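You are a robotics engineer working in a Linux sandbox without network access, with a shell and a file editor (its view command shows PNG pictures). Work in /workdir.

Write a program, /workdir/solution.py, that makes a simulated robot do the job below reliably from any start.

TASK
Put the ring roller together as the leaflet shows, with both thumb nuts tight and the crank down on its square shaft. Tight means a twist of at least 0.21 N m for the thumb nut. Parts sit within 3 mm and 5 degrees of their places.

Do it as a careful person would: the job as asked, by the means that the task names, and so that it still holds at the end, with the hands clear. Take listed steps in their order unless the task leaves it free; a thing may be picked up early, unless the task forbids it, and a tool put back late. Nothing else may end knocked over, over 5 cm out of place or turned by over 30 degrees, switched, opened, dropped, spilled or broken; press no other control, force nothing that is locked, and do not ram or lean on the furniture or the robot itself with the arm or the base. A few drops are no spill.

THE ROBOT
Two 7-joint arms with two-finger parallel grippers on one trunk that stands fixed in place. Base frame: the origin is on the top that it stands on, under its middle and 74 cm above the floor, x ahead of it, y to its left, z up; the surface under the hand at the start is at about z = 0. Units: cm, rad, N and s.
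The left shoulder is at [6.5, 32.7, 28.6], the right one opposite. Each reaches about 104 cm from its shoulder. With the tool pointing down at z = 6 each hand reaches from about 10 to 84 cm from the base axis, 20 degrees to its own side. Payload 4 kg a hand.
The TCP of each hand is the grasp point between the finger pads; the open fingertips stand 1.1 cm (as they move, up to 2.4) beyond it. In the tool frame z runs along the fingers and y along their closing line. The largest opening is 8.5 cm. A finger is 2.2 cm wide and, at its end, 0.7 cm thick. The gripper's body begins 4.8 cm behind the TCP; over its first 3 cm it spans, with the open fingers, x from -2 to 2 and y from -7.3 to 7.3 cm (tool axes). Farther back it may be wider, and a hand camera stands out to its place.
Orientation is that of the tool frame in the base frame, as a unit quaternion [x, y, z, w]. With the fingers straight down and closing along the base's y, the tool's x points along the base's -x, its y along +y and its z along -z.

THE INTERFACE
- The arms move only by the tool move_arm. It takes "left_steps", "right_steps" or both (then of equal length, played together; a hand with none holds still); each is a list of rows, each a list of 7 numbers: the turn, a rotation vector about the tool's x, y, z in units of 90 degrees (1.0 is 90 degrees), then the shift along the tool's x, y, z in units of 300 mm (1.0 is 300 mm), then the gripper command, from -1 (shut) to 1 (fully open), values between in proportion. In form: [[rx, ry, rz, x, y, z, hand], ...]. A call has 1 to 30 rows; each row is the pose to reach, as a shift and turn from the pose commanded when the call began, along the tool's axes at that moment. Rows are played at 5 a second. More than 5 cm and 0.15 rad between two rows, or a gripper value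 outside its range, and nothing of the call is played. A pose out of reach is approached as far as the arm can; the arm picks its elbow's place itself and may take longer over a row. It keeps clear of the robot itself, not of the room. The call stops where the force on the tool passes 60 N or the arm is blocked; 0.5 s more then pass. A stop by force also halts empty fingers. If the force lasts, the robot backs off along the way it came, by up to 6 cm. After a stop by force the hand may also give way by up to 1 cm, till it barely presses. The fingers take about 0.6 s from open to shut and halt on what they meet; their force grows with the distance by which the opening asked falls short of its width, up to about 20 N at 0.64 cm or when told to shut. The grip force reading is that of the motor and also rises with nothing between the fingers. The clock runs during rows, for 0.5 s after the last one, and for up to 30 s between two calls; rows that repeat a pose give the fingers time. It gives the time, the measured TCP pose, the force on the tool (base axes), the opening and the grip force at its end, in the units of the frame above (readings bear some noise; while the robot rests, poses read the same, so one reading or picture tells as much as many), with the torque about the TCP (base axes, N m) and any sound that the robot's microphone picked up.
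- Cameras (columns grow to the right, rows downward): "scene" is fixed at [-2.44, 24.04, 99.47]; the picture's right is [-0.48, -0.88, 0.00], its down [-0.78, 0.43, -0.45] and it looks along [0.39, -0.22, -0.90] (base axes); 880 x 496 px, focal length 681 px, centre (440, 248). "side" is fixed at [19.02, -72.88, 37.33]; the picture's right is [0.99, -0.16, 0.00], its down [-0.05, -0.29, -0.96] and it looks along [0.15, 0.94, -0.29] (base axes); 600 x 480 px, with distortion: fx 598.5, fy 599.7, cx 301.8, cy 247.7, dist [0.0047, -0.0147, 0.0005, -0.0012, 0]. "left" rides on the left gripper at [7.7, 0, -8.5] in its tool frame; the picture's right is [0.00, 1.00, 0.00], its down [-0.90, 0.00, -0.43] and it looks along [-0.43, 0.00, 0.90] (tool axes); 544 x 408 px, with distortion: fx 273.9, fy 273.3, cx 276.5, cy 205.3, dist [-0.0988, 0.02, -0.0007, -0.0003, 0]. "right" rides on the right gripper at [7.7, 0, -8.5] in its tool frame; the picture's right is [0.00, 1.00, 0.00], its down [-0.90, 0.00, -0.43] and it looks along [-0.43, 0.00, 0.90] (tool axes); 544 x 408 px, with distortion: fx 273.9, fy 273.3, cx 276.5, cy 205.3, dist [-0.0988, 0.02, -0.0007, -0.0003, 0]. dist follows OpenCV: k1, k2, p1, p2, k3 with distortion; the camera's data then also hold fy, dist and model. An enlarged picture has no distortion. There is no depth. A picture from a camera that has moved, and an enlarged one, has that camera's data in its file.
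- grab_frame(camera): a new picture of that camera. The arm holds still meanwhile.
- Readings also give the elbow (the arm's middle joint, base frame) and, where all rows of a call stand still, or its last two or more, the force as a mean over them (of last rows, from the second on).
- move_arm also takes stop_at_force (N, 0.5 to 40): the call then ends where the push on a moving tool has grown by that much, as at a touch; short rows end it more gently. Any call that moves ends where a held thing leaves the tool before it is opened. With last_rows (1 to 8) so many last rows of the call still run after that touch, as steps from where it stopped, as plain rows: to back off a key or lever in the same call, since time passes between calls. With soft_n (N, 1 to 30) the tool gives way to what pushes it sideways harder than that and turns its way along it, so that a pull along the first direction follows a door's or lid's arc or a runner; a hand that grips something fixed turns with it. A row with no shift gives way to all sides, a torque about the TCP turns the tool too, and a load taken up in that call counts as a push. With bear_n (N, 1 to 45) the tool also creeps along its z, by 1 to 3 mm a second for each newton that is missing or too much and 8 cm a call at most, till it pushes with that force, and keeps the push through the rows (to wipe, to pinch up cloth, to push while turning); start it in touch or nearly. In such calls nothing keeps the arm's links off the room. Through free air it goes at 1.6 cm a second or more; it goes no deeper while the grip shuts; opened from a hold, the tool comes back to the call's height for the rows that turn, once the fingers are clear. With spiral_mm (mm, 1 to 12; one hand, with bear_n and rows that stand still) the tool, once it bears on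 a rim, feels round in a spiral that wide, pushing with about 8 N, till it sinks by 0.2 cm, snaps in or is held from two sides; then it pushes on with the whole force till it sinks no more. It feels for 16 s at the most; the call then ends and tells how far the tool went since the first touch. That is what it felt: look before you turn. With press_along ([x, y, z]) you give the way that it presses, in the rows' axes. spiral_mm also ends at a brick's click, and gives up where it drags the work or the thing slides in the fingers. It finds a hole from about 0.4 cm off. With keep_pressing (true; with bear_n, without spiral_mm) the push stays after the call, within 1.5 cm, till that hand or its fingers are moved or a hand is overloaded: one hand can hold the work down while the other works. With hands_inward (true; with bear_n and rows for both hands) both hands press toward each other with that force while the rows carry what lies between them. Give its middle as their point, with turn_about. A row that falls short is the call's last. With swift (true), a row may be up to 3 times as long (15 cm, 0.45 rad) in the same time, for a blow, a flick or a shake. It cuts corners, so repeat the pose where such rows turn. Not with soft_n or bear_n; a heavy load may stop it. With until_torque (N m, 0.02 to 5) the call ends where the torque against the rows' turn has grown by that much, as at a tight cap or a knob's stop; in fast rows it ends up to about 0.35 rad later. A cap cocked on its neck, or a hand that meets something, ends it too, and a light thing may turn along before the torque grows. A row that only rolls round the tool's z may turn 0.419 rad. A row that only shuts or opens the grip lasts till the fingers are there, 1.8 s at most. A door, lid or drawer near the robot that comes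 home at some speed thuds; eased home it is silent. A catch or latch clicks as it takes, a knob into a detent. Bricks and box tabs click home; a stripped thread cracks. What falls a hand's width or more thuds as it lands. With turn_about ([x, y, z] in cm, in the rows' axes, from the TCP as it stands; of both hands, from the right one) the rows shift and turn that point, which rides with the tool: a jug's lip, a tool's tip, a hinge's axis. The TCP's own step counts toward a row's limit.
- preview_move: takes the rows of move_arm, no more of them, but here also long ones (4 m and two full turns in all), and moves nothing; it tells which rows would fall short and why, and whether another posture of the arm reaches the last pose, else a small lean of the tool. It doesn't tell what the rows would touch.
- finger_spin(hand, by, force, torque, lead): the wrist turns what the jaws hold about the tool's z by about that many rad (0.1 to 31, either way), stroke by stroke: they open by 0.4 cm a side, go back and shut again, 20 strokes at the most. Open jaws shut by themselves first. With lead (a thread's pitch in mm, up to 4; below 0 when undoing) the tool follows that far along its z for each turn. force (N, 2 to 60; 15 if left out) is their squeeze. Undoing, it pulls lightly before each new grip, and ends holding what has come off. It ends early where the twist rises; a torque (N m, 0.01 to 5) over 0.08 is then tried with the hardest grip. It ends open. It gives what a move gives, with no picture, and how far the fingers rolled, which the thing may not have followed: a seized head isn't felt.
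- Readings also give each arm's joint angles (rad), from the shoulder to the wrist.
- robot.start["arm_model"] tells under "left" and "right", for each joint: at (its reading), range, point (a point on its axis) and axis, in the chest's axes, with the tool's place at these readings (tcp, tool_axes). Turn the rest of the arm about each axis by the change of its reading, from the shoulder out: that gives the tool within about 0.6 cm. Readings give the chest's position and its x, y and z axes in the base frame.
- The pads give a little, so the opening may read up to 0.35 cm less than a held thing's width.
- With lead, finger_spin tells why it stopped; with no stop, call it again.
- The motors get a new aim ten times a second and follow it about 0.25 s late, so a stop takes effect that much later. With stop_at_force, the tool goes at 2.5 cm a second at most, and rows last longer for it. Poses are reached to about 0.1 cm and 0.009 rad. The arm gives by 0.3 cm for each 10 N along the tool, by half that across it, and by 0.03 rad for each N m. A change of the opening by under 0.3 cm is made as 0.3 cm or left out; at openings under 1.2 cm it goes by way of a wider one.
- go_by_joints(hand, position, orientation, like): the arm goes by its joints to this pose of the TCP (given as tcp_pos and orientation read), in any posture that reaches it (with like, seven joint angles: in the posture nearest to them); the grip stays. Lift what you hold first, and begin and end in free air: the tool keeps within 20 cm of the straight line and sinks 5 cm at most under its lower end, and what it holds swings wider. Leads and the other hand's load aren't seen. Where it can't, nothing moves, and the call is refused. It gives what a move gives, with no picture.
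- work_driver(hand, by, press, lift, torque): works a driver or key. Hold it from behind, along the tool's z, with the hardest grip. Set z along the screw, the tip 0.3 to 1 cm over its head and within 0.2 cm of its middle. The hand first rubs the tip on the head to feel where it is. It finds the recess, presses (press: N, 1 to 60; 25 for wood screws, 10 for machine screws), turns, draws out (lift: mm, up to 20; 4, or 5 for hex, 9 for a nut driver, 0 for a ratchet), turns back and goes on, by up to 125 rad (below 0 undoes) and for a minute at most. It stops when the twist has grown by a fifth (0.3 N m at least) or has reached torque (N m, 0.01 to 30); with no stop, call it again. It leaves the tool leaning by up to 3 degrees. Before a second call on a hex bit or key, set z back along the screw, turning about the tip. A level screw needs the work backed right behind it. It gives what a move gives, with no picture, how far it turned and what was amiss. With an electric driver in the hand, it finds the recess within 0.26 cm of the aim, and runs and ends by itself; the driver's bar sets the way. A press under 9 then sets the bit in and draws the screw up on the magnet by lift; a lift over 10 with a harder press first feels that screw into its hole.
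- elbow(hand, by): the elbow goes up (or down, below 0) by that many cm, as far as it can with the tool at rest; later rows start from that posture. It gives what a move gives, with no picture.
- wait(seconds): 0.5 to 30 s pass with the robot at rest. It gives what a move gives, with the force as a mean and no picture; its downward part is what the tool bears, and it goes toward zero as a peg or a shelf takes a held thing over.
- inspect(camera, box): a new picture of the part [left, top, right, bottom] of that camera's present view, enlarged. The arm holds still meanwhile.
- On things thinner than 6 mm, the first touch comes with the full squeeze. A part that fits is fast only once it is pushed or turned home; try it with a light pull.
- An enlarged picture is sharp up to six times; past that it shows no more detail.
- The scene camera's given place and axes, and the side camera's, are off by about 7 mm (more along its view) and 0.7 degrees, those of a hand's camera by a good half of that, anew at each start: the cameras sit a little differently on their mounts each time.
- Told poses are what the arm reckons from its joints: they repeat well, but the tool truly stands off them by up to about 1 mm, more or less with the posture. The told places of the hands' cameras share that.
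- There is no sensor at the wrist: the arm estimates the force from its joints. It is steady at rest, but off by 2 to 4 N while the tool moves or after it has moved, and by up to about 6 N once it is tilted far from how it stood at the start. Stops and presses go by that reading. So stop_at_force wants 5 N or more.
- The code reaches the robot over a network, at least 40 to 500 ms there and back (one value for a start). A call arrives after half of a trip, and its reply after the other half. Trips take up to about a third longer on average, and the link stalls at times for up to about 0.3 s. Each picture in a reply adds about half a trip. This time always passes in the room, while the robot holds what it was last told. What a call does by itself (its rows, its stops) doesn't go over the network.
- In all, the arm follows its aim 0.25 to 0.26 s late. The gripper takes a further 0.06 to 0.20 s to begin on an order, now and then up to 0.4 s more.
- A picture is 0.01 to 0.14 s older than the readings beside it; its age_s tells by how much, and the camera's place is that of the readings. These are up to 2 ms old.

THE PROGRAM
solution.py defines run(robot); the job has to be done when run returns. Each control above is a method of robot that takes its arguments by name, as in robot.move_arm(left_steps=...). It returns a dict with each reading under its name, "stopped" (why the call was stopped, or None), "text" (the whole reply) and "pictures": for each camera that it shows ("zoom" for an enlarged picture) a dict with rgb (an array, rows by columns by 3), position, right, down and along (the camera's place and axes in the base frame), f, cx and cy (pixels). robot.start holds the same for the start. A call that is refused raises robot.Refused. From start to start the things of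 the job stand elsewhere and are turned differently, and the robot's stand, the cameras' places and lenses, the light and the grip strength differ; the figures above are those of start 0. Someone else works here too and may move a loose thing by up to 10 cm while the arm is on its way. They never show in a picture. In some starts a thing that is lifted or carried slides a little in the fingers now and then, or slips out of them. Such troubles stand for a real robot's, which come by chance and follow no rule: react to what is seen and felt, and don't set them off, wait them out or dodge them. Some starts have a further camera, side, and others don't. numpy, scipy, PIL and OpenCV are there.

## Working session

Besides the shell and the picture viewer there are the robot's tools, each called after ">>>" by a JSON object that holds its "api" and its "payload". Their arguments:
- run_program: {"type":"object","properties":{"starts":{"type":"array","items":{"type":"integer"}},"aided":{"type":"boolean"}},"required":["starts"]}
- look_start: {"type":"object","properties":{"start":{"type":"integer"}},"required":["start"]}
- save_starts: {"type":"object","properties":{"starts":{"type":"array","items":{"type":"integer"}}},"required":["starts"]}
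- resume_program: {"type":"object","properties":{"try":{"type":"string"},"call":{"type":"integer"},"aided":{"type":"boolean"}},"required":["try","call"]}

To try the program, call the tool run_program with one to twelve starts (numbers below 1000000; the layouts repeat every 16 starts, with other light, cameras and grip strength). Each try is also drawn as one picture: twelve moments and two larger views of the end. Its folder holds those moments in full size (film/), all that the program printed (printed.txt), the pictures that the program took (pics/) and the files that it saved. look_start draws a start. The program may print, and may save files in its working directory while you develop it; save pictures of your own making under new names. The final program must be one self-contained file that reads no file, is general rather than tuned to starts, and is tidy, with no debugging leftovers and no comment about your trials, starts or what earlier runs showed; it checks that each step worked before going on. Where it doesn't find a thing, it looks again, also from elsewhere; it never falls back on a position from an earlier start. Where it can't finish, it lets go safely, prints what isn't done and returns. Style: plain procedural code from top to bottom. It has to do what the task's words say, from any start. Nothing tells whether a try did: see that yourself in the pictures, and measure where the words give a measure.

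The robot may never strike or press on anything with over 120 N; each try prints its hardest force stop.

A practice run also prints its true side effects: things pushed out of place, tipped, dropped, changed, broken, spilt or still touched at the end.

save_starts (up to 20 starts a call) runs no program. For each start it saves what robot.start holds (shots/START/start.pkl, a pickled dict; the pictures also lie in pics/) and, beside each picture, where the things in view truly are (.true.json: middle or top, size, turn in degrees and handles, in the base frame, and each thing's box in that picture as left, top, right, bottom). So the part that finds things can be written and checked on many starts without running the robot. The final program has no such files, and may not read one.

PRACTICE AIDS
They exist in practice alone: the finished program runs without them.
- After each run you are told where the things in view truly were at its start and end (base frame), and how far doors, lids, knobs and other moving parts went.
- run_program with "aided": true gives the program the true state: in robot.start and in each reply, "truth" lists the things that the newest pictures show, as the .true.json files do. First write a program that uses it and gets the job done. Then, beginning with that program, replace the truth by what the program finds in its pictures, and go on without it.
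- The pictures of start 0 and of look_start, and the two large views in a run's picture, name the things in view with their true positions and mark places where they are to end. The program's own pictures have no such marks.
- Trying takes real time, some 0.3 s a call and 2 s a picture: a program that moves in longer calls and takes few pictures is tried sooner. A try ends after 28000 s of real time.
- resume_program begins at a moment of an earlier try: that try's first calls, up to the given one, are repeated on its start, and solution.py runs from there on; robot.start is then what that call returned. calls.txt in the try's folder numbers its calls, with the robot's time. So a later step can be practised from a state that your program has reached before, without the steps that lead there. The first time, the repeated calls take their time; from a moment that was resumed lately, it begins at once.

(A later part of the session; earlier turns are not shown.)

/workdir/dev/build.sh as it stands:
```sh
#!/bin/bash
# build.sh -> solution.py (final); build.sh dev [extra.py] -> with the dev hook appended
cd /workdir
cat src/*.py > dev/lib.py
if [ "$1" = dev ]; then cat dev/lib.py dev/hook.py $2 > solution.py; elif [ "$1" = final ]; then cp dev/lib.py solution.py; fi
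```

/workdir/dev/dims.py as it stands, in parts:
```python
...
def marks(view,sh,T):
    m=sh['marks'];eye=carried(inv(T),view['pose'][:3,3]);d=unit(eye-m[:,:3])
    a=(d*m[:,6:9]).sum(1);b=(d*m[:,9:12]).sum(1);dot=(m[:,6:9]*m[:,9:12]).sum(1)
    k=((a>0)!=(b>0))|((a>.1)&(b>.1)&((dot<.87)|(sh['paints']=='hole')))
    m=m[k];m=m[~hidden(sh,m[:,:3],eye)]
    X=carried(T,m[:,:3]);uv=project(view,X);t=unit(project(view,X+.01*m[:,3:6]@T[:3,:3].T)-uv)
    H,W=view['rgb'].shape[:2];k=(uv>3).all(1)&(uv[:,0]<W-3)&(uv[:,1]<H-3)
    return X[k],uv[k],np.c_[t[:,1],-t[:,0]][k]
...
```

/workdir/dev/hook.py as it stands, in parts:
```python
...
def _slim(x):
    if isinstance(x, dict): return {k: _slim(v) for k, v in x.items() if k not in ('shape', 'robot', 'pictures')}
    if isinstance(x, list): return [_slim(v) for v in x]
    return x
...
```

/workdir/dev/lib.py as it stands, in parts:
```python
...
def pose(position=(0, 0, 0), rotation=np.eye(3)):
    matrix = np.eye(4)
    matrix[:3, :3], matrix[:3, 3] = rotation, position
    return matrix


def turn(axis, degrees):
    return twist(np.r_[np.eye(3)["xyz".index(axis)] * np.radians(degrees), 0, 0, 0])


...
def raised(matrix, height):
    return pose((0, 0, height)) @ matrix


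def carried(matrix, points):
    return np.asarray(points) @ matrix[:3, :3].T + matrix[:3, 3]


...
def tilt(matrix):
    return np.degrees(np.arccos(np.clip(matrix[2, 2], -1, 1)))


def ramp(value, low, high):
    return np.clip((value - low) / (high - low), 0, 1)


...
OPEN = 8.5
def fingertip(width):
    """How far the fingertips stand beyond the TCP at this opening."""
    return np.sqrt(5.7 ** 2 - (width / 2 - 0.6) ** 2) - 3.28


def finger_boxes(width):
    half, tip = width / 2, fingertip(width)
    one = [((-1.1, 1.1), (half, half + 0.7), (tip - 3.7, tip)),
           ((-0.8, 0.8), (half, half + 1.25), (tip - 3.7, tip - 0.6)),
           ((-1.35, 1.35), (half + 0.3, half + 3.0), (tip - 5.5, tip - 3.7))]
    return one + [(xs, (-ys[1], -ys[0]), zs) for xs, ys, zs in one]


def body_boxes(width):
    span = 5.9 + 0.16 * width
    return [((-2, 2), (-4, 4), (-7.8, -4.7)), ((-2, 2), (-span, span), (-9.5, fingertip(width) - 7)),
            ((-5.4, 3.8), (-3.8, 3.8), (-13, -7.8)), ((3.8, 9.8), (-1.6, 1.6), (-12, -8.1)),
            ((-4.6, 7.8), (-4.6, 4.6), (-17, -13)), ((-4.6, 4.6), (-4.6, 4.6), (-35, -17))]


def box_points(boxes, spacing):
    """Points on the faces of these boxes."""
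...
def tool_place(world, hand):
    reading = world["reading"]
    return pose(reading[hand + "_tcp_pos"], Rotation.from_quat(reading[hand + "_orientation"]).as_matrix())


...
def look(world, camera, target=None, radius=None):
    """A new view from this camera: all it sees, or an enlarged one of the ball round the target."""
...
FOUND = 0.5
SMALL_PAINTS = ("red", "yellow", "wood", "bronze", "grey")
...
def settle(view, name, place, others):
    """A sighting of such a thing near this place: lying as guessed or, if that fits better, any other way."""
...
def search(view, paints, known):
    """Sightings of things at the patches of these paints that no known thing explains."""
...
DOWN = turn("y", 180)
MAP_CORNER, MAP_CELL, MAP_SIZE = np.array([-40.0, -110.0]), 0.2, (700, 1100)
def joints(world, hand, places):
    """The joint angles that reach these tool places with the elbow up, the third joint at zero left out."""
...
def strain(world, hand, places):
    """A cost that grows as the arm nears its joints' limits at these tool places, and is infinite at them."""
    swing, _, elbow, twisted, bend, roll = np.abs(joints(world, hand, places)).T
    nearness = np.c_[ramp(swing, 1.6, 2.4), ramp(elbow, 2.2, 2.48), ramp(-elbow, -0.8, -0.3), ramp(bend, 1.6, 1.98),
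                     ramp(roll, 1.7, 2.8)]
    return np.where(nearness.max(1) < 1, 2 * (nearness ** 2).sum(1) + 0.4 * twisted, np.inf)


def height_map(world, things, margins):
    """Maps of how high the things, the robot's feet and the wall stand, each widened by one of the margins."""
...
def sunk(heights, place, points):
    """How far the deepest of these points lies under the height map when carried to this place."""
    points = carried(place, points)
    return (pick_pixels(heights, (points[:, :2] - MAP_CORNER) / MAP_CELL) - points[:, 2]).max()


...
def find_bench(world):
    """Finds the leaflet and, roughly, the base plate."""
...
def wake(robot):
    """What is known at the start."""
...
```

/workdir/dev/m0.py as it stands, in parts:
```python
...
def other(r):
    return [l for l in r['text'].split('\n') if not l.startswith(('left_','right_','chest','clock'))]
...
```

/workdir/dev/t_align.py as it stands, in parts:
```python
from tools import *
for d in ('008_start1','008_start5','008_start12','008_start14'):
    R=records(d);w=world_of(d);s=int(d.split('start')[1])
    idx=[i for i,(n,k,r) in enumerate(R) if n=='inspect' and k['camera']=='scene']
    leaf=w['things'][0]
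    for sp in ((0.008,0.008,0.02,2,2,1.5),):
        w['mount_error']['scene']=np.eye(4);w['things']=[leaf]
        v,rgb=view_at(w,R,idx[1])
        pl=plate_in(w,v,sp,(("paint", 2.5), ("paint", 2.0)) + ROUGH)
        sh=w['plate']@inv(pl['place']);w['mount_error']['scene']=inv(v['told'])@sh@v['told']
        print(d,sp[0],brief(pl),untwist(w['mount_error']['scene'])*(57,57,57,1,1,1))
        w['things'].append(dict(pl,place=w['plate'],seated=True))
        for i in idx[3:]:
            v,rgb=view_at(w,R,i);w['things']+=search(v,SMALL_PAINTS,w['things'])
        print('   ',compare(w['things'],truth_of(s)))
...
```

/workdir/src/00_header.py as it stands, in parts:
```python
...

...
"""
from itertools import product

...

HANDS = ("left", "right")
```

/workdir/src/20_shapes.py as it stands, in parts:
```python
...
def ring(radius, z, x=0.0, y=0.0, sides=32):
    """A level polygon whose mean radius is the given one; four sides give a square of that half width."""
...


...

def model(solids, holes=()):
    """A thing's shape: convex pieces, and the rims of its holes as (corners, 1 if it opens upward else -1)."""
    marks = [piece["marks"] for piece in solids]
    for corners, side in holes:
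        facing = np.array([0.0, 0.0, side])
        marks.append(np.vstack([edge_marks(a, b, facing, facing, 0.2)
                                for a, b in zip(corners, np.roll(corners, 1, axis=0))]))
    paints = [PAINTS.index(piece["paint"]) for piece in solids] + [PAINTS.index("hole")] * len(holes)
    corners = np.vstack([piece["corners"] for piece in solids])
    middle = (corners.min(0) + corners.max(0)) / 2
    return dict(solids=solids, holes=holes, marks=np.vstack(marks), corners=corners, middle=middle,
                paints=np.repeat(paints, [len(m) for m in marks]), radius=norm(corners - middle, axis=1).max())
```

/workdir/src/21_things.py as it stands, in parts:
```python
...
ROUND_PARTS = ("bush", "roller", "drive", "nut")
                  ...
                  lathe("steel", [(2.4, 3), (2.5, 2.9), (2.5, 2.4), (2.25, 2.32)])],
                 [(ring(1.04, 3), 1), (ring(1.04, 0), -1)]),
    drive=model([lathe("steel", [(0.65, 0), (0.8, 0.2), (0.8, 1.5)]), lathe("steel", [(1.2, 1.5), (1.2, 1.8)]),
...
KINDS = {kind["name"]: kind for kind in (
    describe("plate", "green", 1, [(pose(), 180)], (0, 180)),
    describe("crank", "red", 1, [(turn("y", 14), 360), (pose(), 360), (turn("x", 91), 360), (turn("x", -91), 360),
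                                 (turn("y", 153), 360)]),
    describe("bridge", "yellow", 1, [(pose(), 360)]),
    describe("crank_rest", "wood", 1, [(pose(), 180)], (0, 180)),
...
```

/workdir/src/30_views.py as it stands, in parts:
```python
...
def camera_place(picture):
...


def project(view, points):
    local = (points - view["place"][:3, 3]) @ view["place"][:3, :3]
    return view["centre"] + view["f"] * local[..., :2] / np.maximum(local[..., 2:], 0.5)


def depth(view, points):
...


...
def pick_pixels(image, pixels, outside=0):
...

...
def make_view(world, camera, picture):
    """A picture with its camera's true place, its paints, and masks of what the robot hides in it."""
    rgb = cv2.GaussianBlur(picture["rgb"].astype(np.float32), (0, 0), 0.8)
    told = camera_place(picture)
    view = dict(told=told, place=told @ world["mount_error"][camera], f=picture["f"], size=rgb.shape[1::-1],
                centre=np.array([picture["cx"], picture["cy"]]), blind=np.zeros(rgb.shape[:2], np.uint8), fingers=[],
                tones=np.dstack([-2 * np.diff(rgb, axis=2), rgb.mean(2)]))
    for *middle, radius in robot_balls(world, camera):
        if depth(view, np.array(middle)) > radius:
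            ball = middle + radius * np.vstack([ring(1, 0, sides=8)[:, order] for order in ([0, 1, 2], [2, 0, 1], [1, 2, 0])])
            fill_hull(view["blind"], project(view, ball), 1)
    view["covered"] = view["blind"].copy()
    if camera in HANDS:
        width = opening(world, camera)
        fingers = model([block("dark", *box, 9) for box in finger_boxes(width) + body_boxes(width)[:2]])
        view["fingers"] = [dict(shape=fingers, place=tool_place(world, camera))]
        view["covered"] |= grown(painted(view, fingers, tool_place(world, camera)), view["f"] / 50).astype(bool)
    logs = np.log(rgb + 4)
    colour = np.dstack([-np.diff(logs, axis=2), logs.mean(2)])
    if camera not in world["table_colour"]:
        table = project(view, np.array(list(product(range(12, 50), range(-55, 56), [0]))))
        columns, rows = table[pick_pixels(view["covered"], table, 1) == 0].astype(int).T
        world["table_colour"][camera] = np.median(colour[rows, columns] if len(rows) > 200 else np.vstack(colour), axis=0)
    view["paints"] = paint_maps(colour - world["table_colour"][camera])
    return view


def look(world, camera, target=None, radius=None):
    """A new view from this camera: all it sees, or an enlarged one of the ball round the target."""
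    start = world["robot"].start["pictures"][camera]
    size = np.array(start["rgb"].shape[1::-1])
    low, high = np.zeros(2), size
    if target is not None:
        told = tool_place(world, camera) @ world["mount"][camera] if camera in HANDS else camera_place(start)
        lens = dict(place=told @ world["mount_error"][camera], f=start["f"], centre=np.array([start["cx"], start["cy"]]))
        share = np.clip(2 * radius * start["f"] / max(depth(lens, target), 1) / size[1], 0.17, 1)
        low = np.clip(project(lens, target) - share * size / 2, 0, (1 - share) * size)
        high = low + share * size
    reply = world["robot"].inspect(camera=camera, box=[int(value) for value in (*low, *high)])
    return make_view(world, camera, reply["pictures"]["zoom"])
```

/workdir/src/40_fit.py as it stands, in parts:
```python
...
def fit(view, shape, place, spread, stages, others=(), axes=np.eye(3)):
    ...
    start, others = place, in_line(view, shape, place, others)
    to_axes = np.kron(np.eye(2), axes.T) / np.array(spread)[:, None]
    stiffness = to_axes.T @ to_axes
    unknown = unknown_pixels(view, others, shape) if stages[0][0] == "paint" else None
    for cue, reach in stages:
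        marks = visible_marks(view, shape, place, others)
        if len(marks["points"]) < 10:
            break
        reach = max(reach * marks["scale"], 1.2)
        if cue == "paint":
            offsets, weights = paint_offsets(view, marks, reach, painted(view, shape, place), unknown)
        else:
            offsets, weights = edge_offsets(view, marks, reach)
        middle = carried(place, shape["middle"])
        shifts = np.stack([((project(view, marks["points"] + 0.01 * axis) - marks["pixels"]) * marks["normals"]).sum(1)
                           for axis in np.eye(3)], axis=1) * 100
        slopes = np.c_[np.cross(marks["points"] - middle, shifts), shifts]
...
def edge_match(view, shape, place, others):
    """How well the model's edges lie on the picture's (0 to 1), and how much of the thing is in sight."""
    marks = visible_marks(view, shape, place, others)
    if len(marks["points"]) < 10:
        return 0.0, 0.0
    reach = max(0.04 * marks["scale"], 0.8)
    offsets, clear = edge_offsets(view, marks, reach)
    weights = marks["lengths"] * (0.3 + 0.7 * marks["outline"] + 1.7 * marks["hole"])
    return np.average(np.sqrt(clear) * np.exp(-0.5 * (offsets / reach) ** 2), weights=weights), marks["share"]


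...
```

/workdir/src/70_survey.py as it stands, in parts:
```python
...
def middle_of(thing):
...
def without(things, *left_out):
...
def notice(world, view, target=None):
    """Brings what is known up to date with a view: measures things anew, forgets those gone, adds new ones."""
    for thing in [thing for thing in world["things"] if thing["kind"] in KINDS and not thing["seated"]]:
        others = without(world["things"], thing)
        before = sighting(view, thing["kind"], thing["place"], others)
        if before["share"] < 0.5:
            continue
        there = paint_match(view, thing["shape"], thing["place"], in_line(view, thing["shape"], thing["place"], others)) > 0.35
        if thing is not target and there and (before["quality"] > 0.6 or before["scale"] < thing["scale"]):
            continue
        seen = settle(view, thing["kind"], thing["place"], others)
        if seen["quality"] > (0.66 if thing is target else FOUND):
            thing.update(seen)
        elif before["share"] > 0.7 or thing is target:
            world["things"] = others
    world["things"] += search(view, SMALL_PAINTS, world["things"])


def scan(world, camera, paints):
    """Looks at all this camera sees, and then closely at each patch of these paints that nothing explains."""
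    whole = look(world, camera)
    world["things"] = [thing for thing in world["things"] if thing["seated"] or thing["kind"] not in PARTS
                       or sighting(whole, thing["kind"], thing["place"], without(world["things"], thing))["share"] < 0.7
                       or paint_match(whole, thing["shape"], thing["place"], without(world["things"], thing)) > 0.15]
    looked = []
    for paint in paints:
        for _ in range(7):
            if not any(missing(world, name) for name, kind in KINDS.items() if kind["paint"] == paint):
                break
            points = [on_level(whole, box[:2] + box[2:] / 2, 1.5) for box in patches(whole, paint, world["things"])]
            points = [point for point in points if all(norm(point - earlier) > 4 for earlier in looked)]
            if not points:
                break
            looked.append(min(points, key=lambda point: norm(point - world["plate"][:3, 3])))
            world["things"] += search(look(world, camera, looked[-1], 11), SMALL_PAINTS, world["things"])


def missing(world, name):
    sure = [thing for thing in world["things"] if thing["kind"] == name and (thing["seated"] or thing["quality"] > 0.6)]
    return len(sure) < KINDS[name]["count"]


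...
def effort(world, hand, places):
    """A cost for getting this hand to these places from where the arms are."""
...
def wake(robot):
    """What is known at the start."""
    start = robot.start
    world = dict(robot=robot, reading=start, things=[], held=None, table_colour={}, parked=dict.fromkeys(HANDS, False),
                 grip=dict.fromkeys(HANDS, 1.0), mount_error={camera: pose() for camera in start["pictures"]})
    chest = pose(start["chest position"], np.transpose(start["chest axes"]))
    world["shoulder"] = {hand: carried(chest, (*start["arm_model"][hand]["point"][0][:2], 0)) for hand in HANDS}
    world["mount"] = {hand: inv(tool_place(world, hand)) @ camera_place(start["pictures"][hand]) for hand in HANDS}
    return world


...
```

View /workdir/v/a.png

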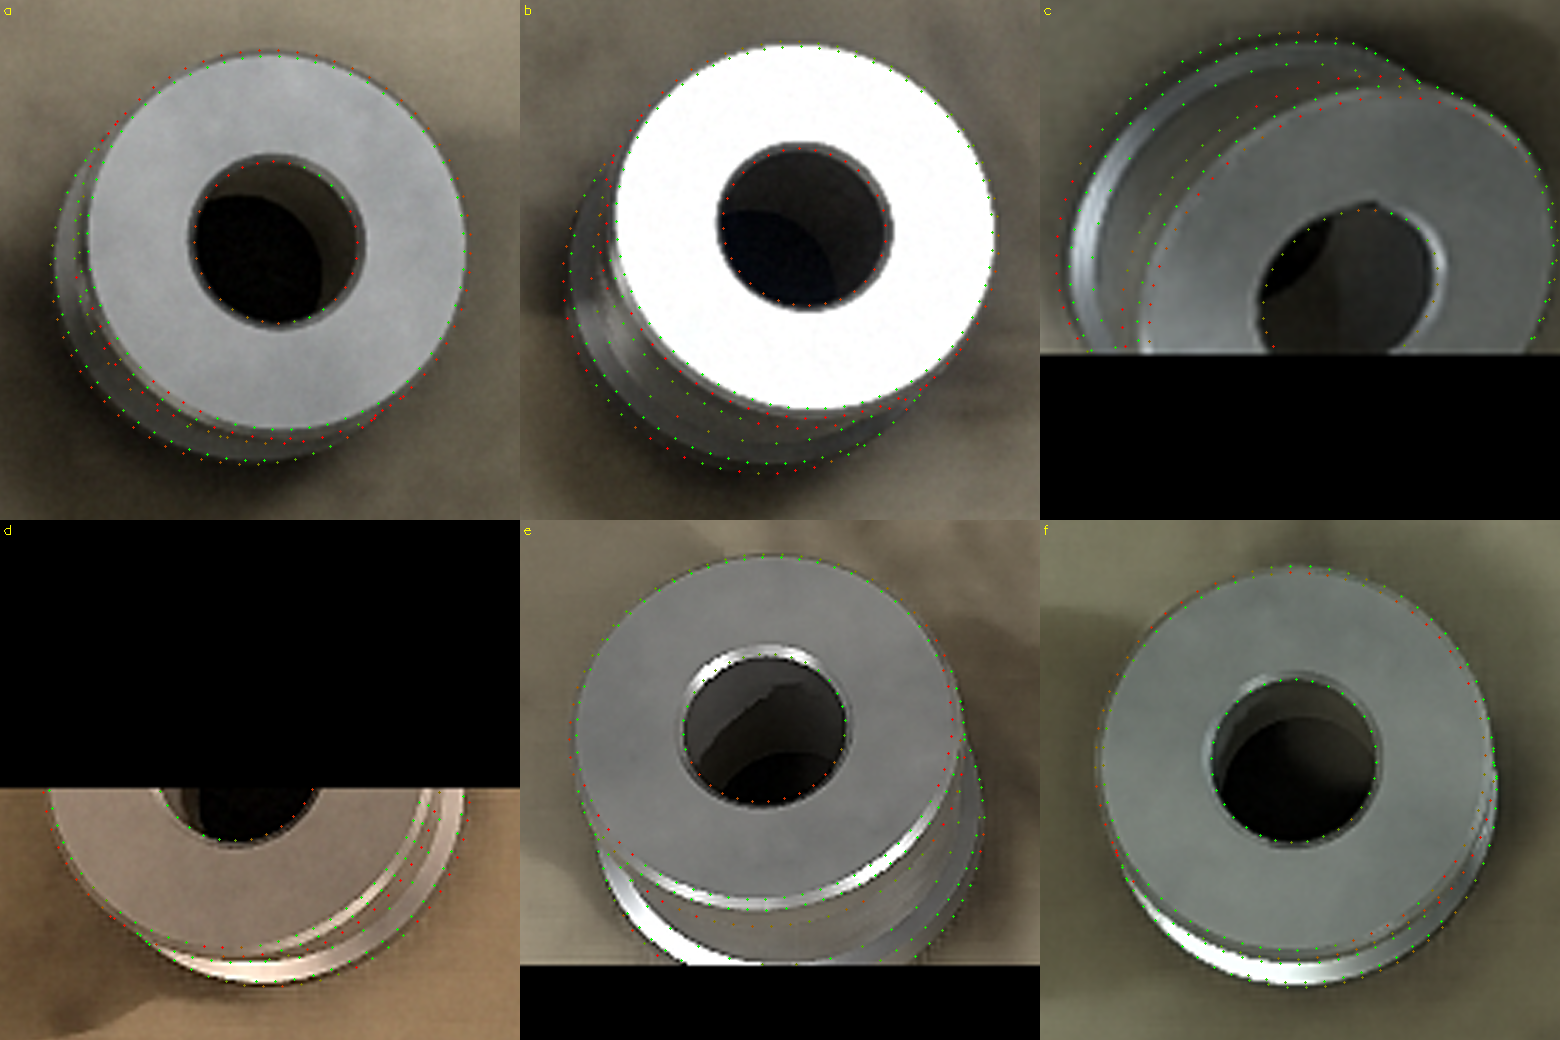

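```bash
cd /workdir && python - <<'E'
import re
def sub(f,a,b):
    s=open(f).read(); assert s.count(a)==1,(f,a,s.count(a)); open(f,'w').write(s.replace(a,b))
sub('src/20_shapes.py','def model(solids, holes=()):\n    """A thing\'s shape: convex pieces, and the rims of its holes as (corners, 1 if it opens upward else -1)."""',
 'def model(solids, holes=(), blur=0.04):\n    """A thing\'s shape: convex pieces, rims of holes as (corners, 1 if it opens upward else -1), and its edges\' blur."""')
sub('src/20_shapes.py','corners=corners, middle=middle,\n','corners=corners, middle=middle, blur=blur,\n')
sub('src/21_things.py','[(ring(1.04, 3), 1), (ring(1.04, 0), -1)])','[(ring(1.08, 3), 1), (ring(1.08, 0), -1)], 0.07)')
sub('src/40_fit.py','reach = max(reach * marks["scale"], 1.2)','reach = max(max(reach, shape["blur"]) * marks["scale"], 1.2)')
sub('src/40_fit.py','reach = max(0.04 * marks["scale"], 0.8)','reach = max(shape["blur"] * marks["scale"], 0.8)')
E
cat > dev/sub.py <<'E'
def sub(f,a,b):
    f='/workdir/'+f; s=open(f).read(); assert s.count(a)==1,(f,a,s.count(a)); open(f,'w').write(s.replace(a,b))
E
dev/build.sh lib; python dev/t_r.py; python dev/t_align.py
cat > dev/x_zooms.py <<'E'
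def run(robot):
    world = wake(robot)
    seen = []
    for t in robot.start['truth']:
        if t['name'] in ('leaflet', 'grease tin') or t['size'][0] > 16: continue
        c = np.array(t['centre'])
        if all(norm(c - s) > 6 for s in seen):
            seen.append(c); look(world, 'scene', c, 11)
    w = find_bench(world)
    look(world, 'scene', world['plate'][:3, 3], 15)
    _pk.dump(_slim(world), open('world.pkl','wb'))
E
```

```text
roller[30.21 33.63  1.49] t0 h-1 q0.66 s1.00 (np.float64(0.6830943359706408), np.float64(1.0)) 0.8969429736045008
roller[11.5 44.8  1.5] t0 h-0 q0.63 s1.00 (np.float64(0.698764307374094), np.float64(1.0)) 0.7229708809505926
roller[30.34 33.72  1.47] t0 h1 q0.65 s0.74 (np.float64(0.6826040451683599), np.float64(0.7405440332305886)) 0.8605473842739677
roller[25.39 21.11  1.5 ] t0 h1 q0.76 s0.57 (np.float64(0.7709204100356307), np.float64(0.5690956154131764)) 0.9522436355567548
roller[ 25.25 -58.98   1.48] t0 h-0 q0.76 s0.91 (np.float64(0.7793286003003317), np.float64(0.9131159405266005)) 0.9235457182426371
roller[16.58  9.87  1.49] t0 h1 q0.83 s1.00 (np.float64(0.8374858379854606), np.float64(1.0)) 0.9632674474839541
008_start1 0.008 plate[29.92 -4.16  2.78] t0 h-0 q0.83 s1.00 [ 0.37  0.15 -0.49 -0.54 -0.55 -0.5 ]
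    bush:0.2/q0.85 roller:0.2/q0.78 bush:0.1/q0.83 roller:0.1/q0.82 drive:0.1/q0.68 bridge:0.1/q0.92 crank:0.6/q0.80 nut:0.2/q0.81 nut:0.1/q0.80 leaflet:1.5/q23.13 crank_rest:0.2/q0.64 roller_rest:0.1/q0.91
elbow min (61.11,)
008_start5 0.008 plate[29.39 16.26  4.44] t1 h-0 q0.78 s1.00 [-0.65 -0.36 -0.12  0.57  0.48  0.47]
    bush:0.1/q0.80 roller:0.1/q0.63 bush:0.2/q0.81 roller:0.1/q0.64 drive:0.2/q0.65 bridge:0.2/q0.83 crank:0.7/q0.76 nut:0.1/q0.69 nut:0.1/q0.65 leaflet:1.0/q16.97 crank_rest:0.2/q0.70 roller_rest:0.2/q0.75
elbow min (61.0,)
008_start12 0.008 plate[24.93  0.97  2.37] t0 h-0 q0.89 s1.00 [ 0.34 -0.21 -0.2  -0.07 -0.72 -0.97]
    bush:0.2/q0.83 roller:0.1/q0.76 bush:0.2/q0.87 roller:0.1/q0.84 drive:0.1/q0.73 bridge:0.1/q0.81 crank:1.3/q0.67/TILT2vs14 nut:0.1/q0.80 nut:0.2/q0.69 leaflet:1.6/q23.90 crank_rest:0.2/q0.63 roller_rest:0.1/q0.72
elbow min (51.71,)
008_start14 0.008 plate[ 18.55 -25.07   4.02] t0 h179 q0.85 s1.00 [-0.18 -0.35 -0.32  0.16 -0.5   0.33]
    bush:0.1/q0.87 roller:0.1/q0.77 bush:0.1/q0.89 roller:0.2/q0.76 drive:0.2/q0.73 bridge:0.1/q0.89 crank:0.7/q0.81 nut:0.2/q0.82 nut:0.1/q0.85 roller_rest:0.2/q0.79 crank_rest:0.2/q0.67 EXTRA leaflet[ -4. -28.]q12.38
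elbow min (57.4,)
```

```bash
cd /workdir && python - <<'E'
import sys; sys.path.insert(0,'dev')
from sub import sub
sub('src/30_views.py','''    start = world["robot"].start["pictures"][camera]
    size = np.array(start["rgb"].shape[1::-1])
    low, high = np.zeros(2), size
    if target is not None:
        told = tool_place(world, camera) @ world["mount"][camera] if camera in HANDS else camera_place(start)
        lens = dict(place=told @ world["mount_error"][camera], f=start["f"], centre=np.array([start["cx"], start["cy"]]))
        share = np.clip(2 * radius * start["f"] / max(depth(lens, target), 1) / size[1], 0.17, 1)
''','''    carrier = tool_place(world, camera) if camera in HANDS else pose()
    lens = dict(world["lens"][camera], place=carrier @ world["mount"][camera] @ world["mount_error"][camera])
    size = np.array(lens["size"])
    low, high = np.zeros(2), size
    if target is not None:
        share = np.clip(2 * radius * lens["f"] / max(depth(lens, target), 1) / size[1], 0.17, 1)
''')
sub('src/30_views.py','''def project(view, points):''','''def lens_of(picture):
    return dict(f=picture["f"], centre=np.array([picture["cx"], picture["cy"]]), size=picture["rgb"].shape[1::-1])


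def project(view, points):''')
sub('src/30_views.py','''    view = dict(told=told, place=told @ world["mount_error"][camera], f=picture["f"], size=rgb.shape[1::-1],
                centre=np.array([picture["cx"], picture["cy"]]), blind=np.zeros(rgb.shape[:2], np.uint8), fingers=[],
                tones=np.dstack([-2 * np.diff(rgb, axis=2), rgb.mean(2)]))''','''    view = dict(lens_of(picture), told=told, place=told @ world["mount_error"][camera], fingers=[],
                blind=np.zeros(rgb.shape[:2], np.uint8), tones=np.dstack([-2 * np.diff(rgb, axis=2), rgb.mean(2)]))''')
sub('src/70_survey.py','''    world = dict(robot=robot, reading=start, things=[], held=None, table_colour={}, parked=dict.fromkeys(HANDS, False),
                 grip=dict.fromkeys(HANDS, 1.0), mount_error={camera: pose() for camera in start["pictures"]})
''','''    world = dict(robot=robot, reading=start, things=[], held=None, balked=[], parked=dict.fromkeys(HANDS, False),
                 grip=dict.fromkeys(HANDS, 1.0), lens={}, mount={}, mount_error={}, table_colour={})
''')
sub('src/70_survey.py','''    world["mount"] = {hand: inv(tool_place(world, hand)) @ camera_place(start["pictures"][hand]) for hand in HANDS}
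''','''    for camera, picture in start["pictures"].items():
        carrier = tool_place(world, camera) if camera in HANDS else pose()
        world["lens"][camera], world["mount_error"][camera] = lens_of(picture), pose()
        world["mount"][camera] = inv(carrier) @ camera_place(picture)
''')
sub('src/70_survey.py','''def missing(world, name):
    sure = [thing for thing in world["things"] if thing["kind"] == name and (thing["seated"] or thing["quality"] > 0.6)]
    return len(sure) < KINDS[name]["count"]''','''def missing(world, name):
    sure = [thing for thing in world["things"] if thing["kind"] == name and (thing["seated"] or thing["quality"] > 0.56)]
    return len(sure) < KINDS[name]["count"]''')
sub('src/70_survey.py','''            world["things"] += search(look(world, camera, looked[-1], 11), SMALL_PAINTS, world["things"])''',
'''            notice(world, look(world, camera, looked[-1], 11))''')
sub('src/70_survey.py','''        if thing is not target and there and (before["quality"] > 0.6 or before["scale"] < thing["scale"]):
            continue
        seen = settle(view, thing["kind"], thing["place"], others)
        if seen["quality"] > (0.66 if thing is target else FOUND):''','''        sharper = before["scale"] * before["share"] > 1.2 * thing["scale"] * thing["share"]
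        if thing is not target and there and not sharper:
            continue
        seen = settle(view, thing["kind"], thing["place"], others)
        if seen["quality"] > (0.58 if thing is target else FOUND):''')
E
cat > src/80_plan.py <<'E'
# ---------------------------------------------------------------- choosing a grasp

ALL_ROUND = tuple(range(0, 360, 15))
HOVER = pose((0, 0, -7))
LETTING_GO = 0.9
ROOMS = ((1.2, 2.0, 0.0), (0.6, 1.4, 0.7), (0.2, 0.9, 2.0))


def grips(point, width, reach, yaws, pitches, cost=0.0, lying=pose()):
    """Grasps with the pads' middle line on this point of a part and the fingertips that far beyond it."""
    return [dict(tool=pose(point) @ lying @ turn("z", yaw) @ DOWN @ turn("y", pitch) @ pose((0, 0, reach - fingertip(width))),
                 width=width, cost=cost + abs(pitch) / 20) for yaw, pitch in product(yaws, pitches)]


def grasps_for(thing):
    """The ways of holding a part: the tool's place in the part's frame, the width held, and a cost."""
    name, up = thing["kind"], thing["place"][2, :3]
    around, steep = ALL_ROUND, (-15, 0, 15, 30, 45)
    if name in ROUND_PARTS and abs(up[2]) < 0.95:
        around, steep = np.degrees(np.arctan2(up[1], up[0])) + np.array([0, 180]), range(-135, 136, 15)
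    elif up[2] < 0:
        steep = (-135, -150, 180)
    if name == "bush":
        return grips((0, 0, 2.1), 2.0, 1.3, around, steep) + grips((0, 0, 2.1), 2.0, 0.35, around, steep, 2)
    if name == "roller":
        return grips((0, 0, 1.5), 5.0, 1.3, around, steep) + grips((0, 0, 1.5), 5.0, 0.8, around, steep, 0.5)
    if name == "drive":
        return grips((0, 0, 3.3), 5.0, 0.7, around, steep) + grips((0, 0, 3.3), 5.0, 1.3, around, steep, -0.3)
    if name == "nut":
        return grips((0, 0, 0.95), 3.0, 0.75, around, steep) + grips((0, 0, 1.1), 3.0, 0.25, around, steep, 1)
    if name == "bridge":
        return (grips((2.9, 0, 0.5), 3.2, 0.35, (0, 180), [0]) + grips((4.2, 0, 0.5), 3.2, 0.35, (0, 180), [0], 1)
                + grips((2.9, 0, 0.7), 3.2, 0.15, (0, 180), (-20, 20), 1.5)
                + [grasp for y in (-3, 3) for grasp in grips((0, y, 0.5), 3.0, 0.35, (90, 270), [0], 4)])
    return ([grasp for x in (3, 4, 5, 6, 7) for reach in (1.2, 0.7, 0.4)
             for grasp in grips((x, 0, 2.8), 1.75, reach, (0, 180), (-30, -15, 0, 15, 30), abs(x - 4.5) / 2 + 1.2 - reach)]
            + [grasp for x, side in product((3, 4.5, 6), (-90, 90))
               for grasp in grips((x, 0, 2.8), 0.76, 0.7, (90, 270), [0], 3 + abs(x - 4.5) / 2, turn("x", side))]
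            + grips((10.05, 0, 6), 2.28, 0.6, (90, 270), (-135, -60, -45, 30, 45, 60, 135), 4))


def touches(shape, points, margin):
    return any(((points @ piece["planes"][:, :3].T + piece["planes"][:, 3]).max(1) < margin).any() for piece in shape["solids"])


@cache
def hand_points(width):
    return np.vstack([box_points(finger_boxes(width), 0.6), box_points(body_boxes(width), 1.2)])


def room_at(maps, place, width, widest):
    """A cost for how little room the hand has at this place, and the opening that it has room for."""
    for heights, (_, slack, cost) in zip(maps, ROOMS):
        opened = min(width + min(slack, widest), OPEN)
        if max(sunk(heights, place, hand_points(each)) for each in (opened, width)) < -0.08:
            return cost, opened
    return np.inf, None


def balking(world, hand, places):
    """A cost for places like those that this hand has failed to reach."""
    costs = np.zeros(len(places))
    for failed in (place for which, place in world["balked"] if which == hand):
        gaps = norm((places - failed)[:, :3] * (2, 2, 2, 0.1), axis=(1, 2))
        costs += 12 * ramp(-gaps, -2.5, 0)
    return costs


def best_plan(world, thing, goals, upright=False):
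    """The cheapest hand, grasp and goal for taking a part to one of the goals (cost, place), or None.

    With upright, the tool has to lie along the part's own axis.
    """
    grasps = [grasp for grasp in grasps_for(thing) if grasp["tool"][2, 2] < -0.999 or not upright]
    tools = np.array([grasp["tool"] for grasp in grasps]).reshape(-1, 4, 4)
    starts, ends = thing["place"] @ tools, np.array([place for _, place in goals])[None] @ tools[:, None]
    sound = (starts[:, 2, 2, None] < -0.3) & (ends[..., 2, 2] < 0.1)
    rows, columns = np.nonzero(sound)
    if not len(rows):
        return None
    ends, costs = ends[sound], []
    for hand in HANDS:
        taking = (strain(world, hand, starts) + strain(world, hand, starts @ HOVER) + effort(world, hand, starts)
                  + balking(world, hand, starts) + [grasp["cost"] for grasp in grasps] + np.arccos(-starts[:, 2, 2].clip(-1, 1)))
        carrying = 0.3 * np.abs(joints(world, hand, ends) - joints(world, hand, starts)[rows]).max(1)
        putting = strain(world, hand, ends) + strain(world, hand, raised(ends, 8)) + balking(world, hand, ends)
        costs.append(taking[rows] + carrying + putting + np.array([cost for cost, _ in goals])[columns])
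    costs = np.array(costs)
    maps = height_map(world, without(world["things"], thing), [margin for margin, _, _ in ROOMS])
    best, rooms = dict(cost=np.inf), {}
    for side, k in zip(*np.unravel_index(np.argsort(costs, axis=None), costs.shape)):
        if costs[side, k] >= best["cost"]:
            break
        row, grasp = rows[k], grasps[rows[k]]
        if row not in rooms:
            rooms[row] = room_at(maps, starts[row], grasp["width"], OPEN)
            if rooms[row][1] and touches(thing["shape"], carried(grasp["tool"], hand_points(rooms[row][1])), 0.3):
                rooms[row] = np.inf, None
        cost = costs[side, k] + rooms[row][0]
        if cost < best["cost"]:
            cost += room_at(maps, ends[k], grasp["width"], LETTING_GO)[0]
        if cost < best["cost"]:
            best = dict(cost=cost, hand=HANDS[side], grasp=grasp["tool"], width=grasp["width"], opening=rooms[row][1],
                        goal=goals[columns[k]][1])
    return best if "hand" in best else None


def free_goals(world, thing):
    """Goals for setting a part down, upright if possible, on bare table among the other things."""
    shape = thing["shape"]
    heights, = height_map(world, without(world["things"], thing), [shape["radius"] + 2.5])
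    known = ConvexHull([middle_of(other)[:2] for other in world["things"] if other["kind"] != "leaflet"]
                       + list(carried(world["plate"], ring(17, 0))[:, :2])).equations
    spots = np.array(list(product(range(14, 56, 2), range(-60, 61, 2))))
    spots = spots[((spots @ known[:, :2].T + known[:, 2]).max(1) < 2) & (pick_pixels(heights, (spots - MAP_CORNER) / MAP_CELL) == 0)]
    feet = np.min([norm(spots - foot[:2], axis=1) for foot in (*world["shoulder"].values(), np.zeros(2))], axis=0)
    costs = norm(spots - middle_of(thing)[:2], axis=1) / 25 + 3 * ramp(-feet, -26, -10) + 3 * ramp(spots[:, 0], 42, 56)
    stances = [stance for stance, _ in KINDS[thing["kind"]]["stances"]]
    stances = stances[:1] + stances[2:4] if thing["kind"] == "crank" else stances[:2]
    goals = []
    for _ in range(4):
        if len(spots):
            spot = spots[costs.argmin()]
            goals += [(costs.min() + tilt(stance) / 15, pose((*spot, 0)) @ turn("z", yaw) @ stance @ spin_of(thing))
                      for yaw, stance in product(ALL_ROUND[::2], stances)]
            far = norm(spots - spot, axis=1) > 10
            spots, costs = spots[far], costs[far]
    return goals


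def spin_of(thing):
    return pose()


def covers(world, thing, place, shape):
    """Whether a thing stands over any of this shape at this place."""
    heights, = height_map(world, [thing], [0.2])
    return sunk(heights, place, shape["marks"][:, :3]) > 0.3
E
cat > src/90_steps.py <<'E'
E
sed -i 's/^from itertools import product/from functools import cache\nfrom itertools import product/' src/00_header.py
dev/build.sh lib
```

```text
(no output)
```

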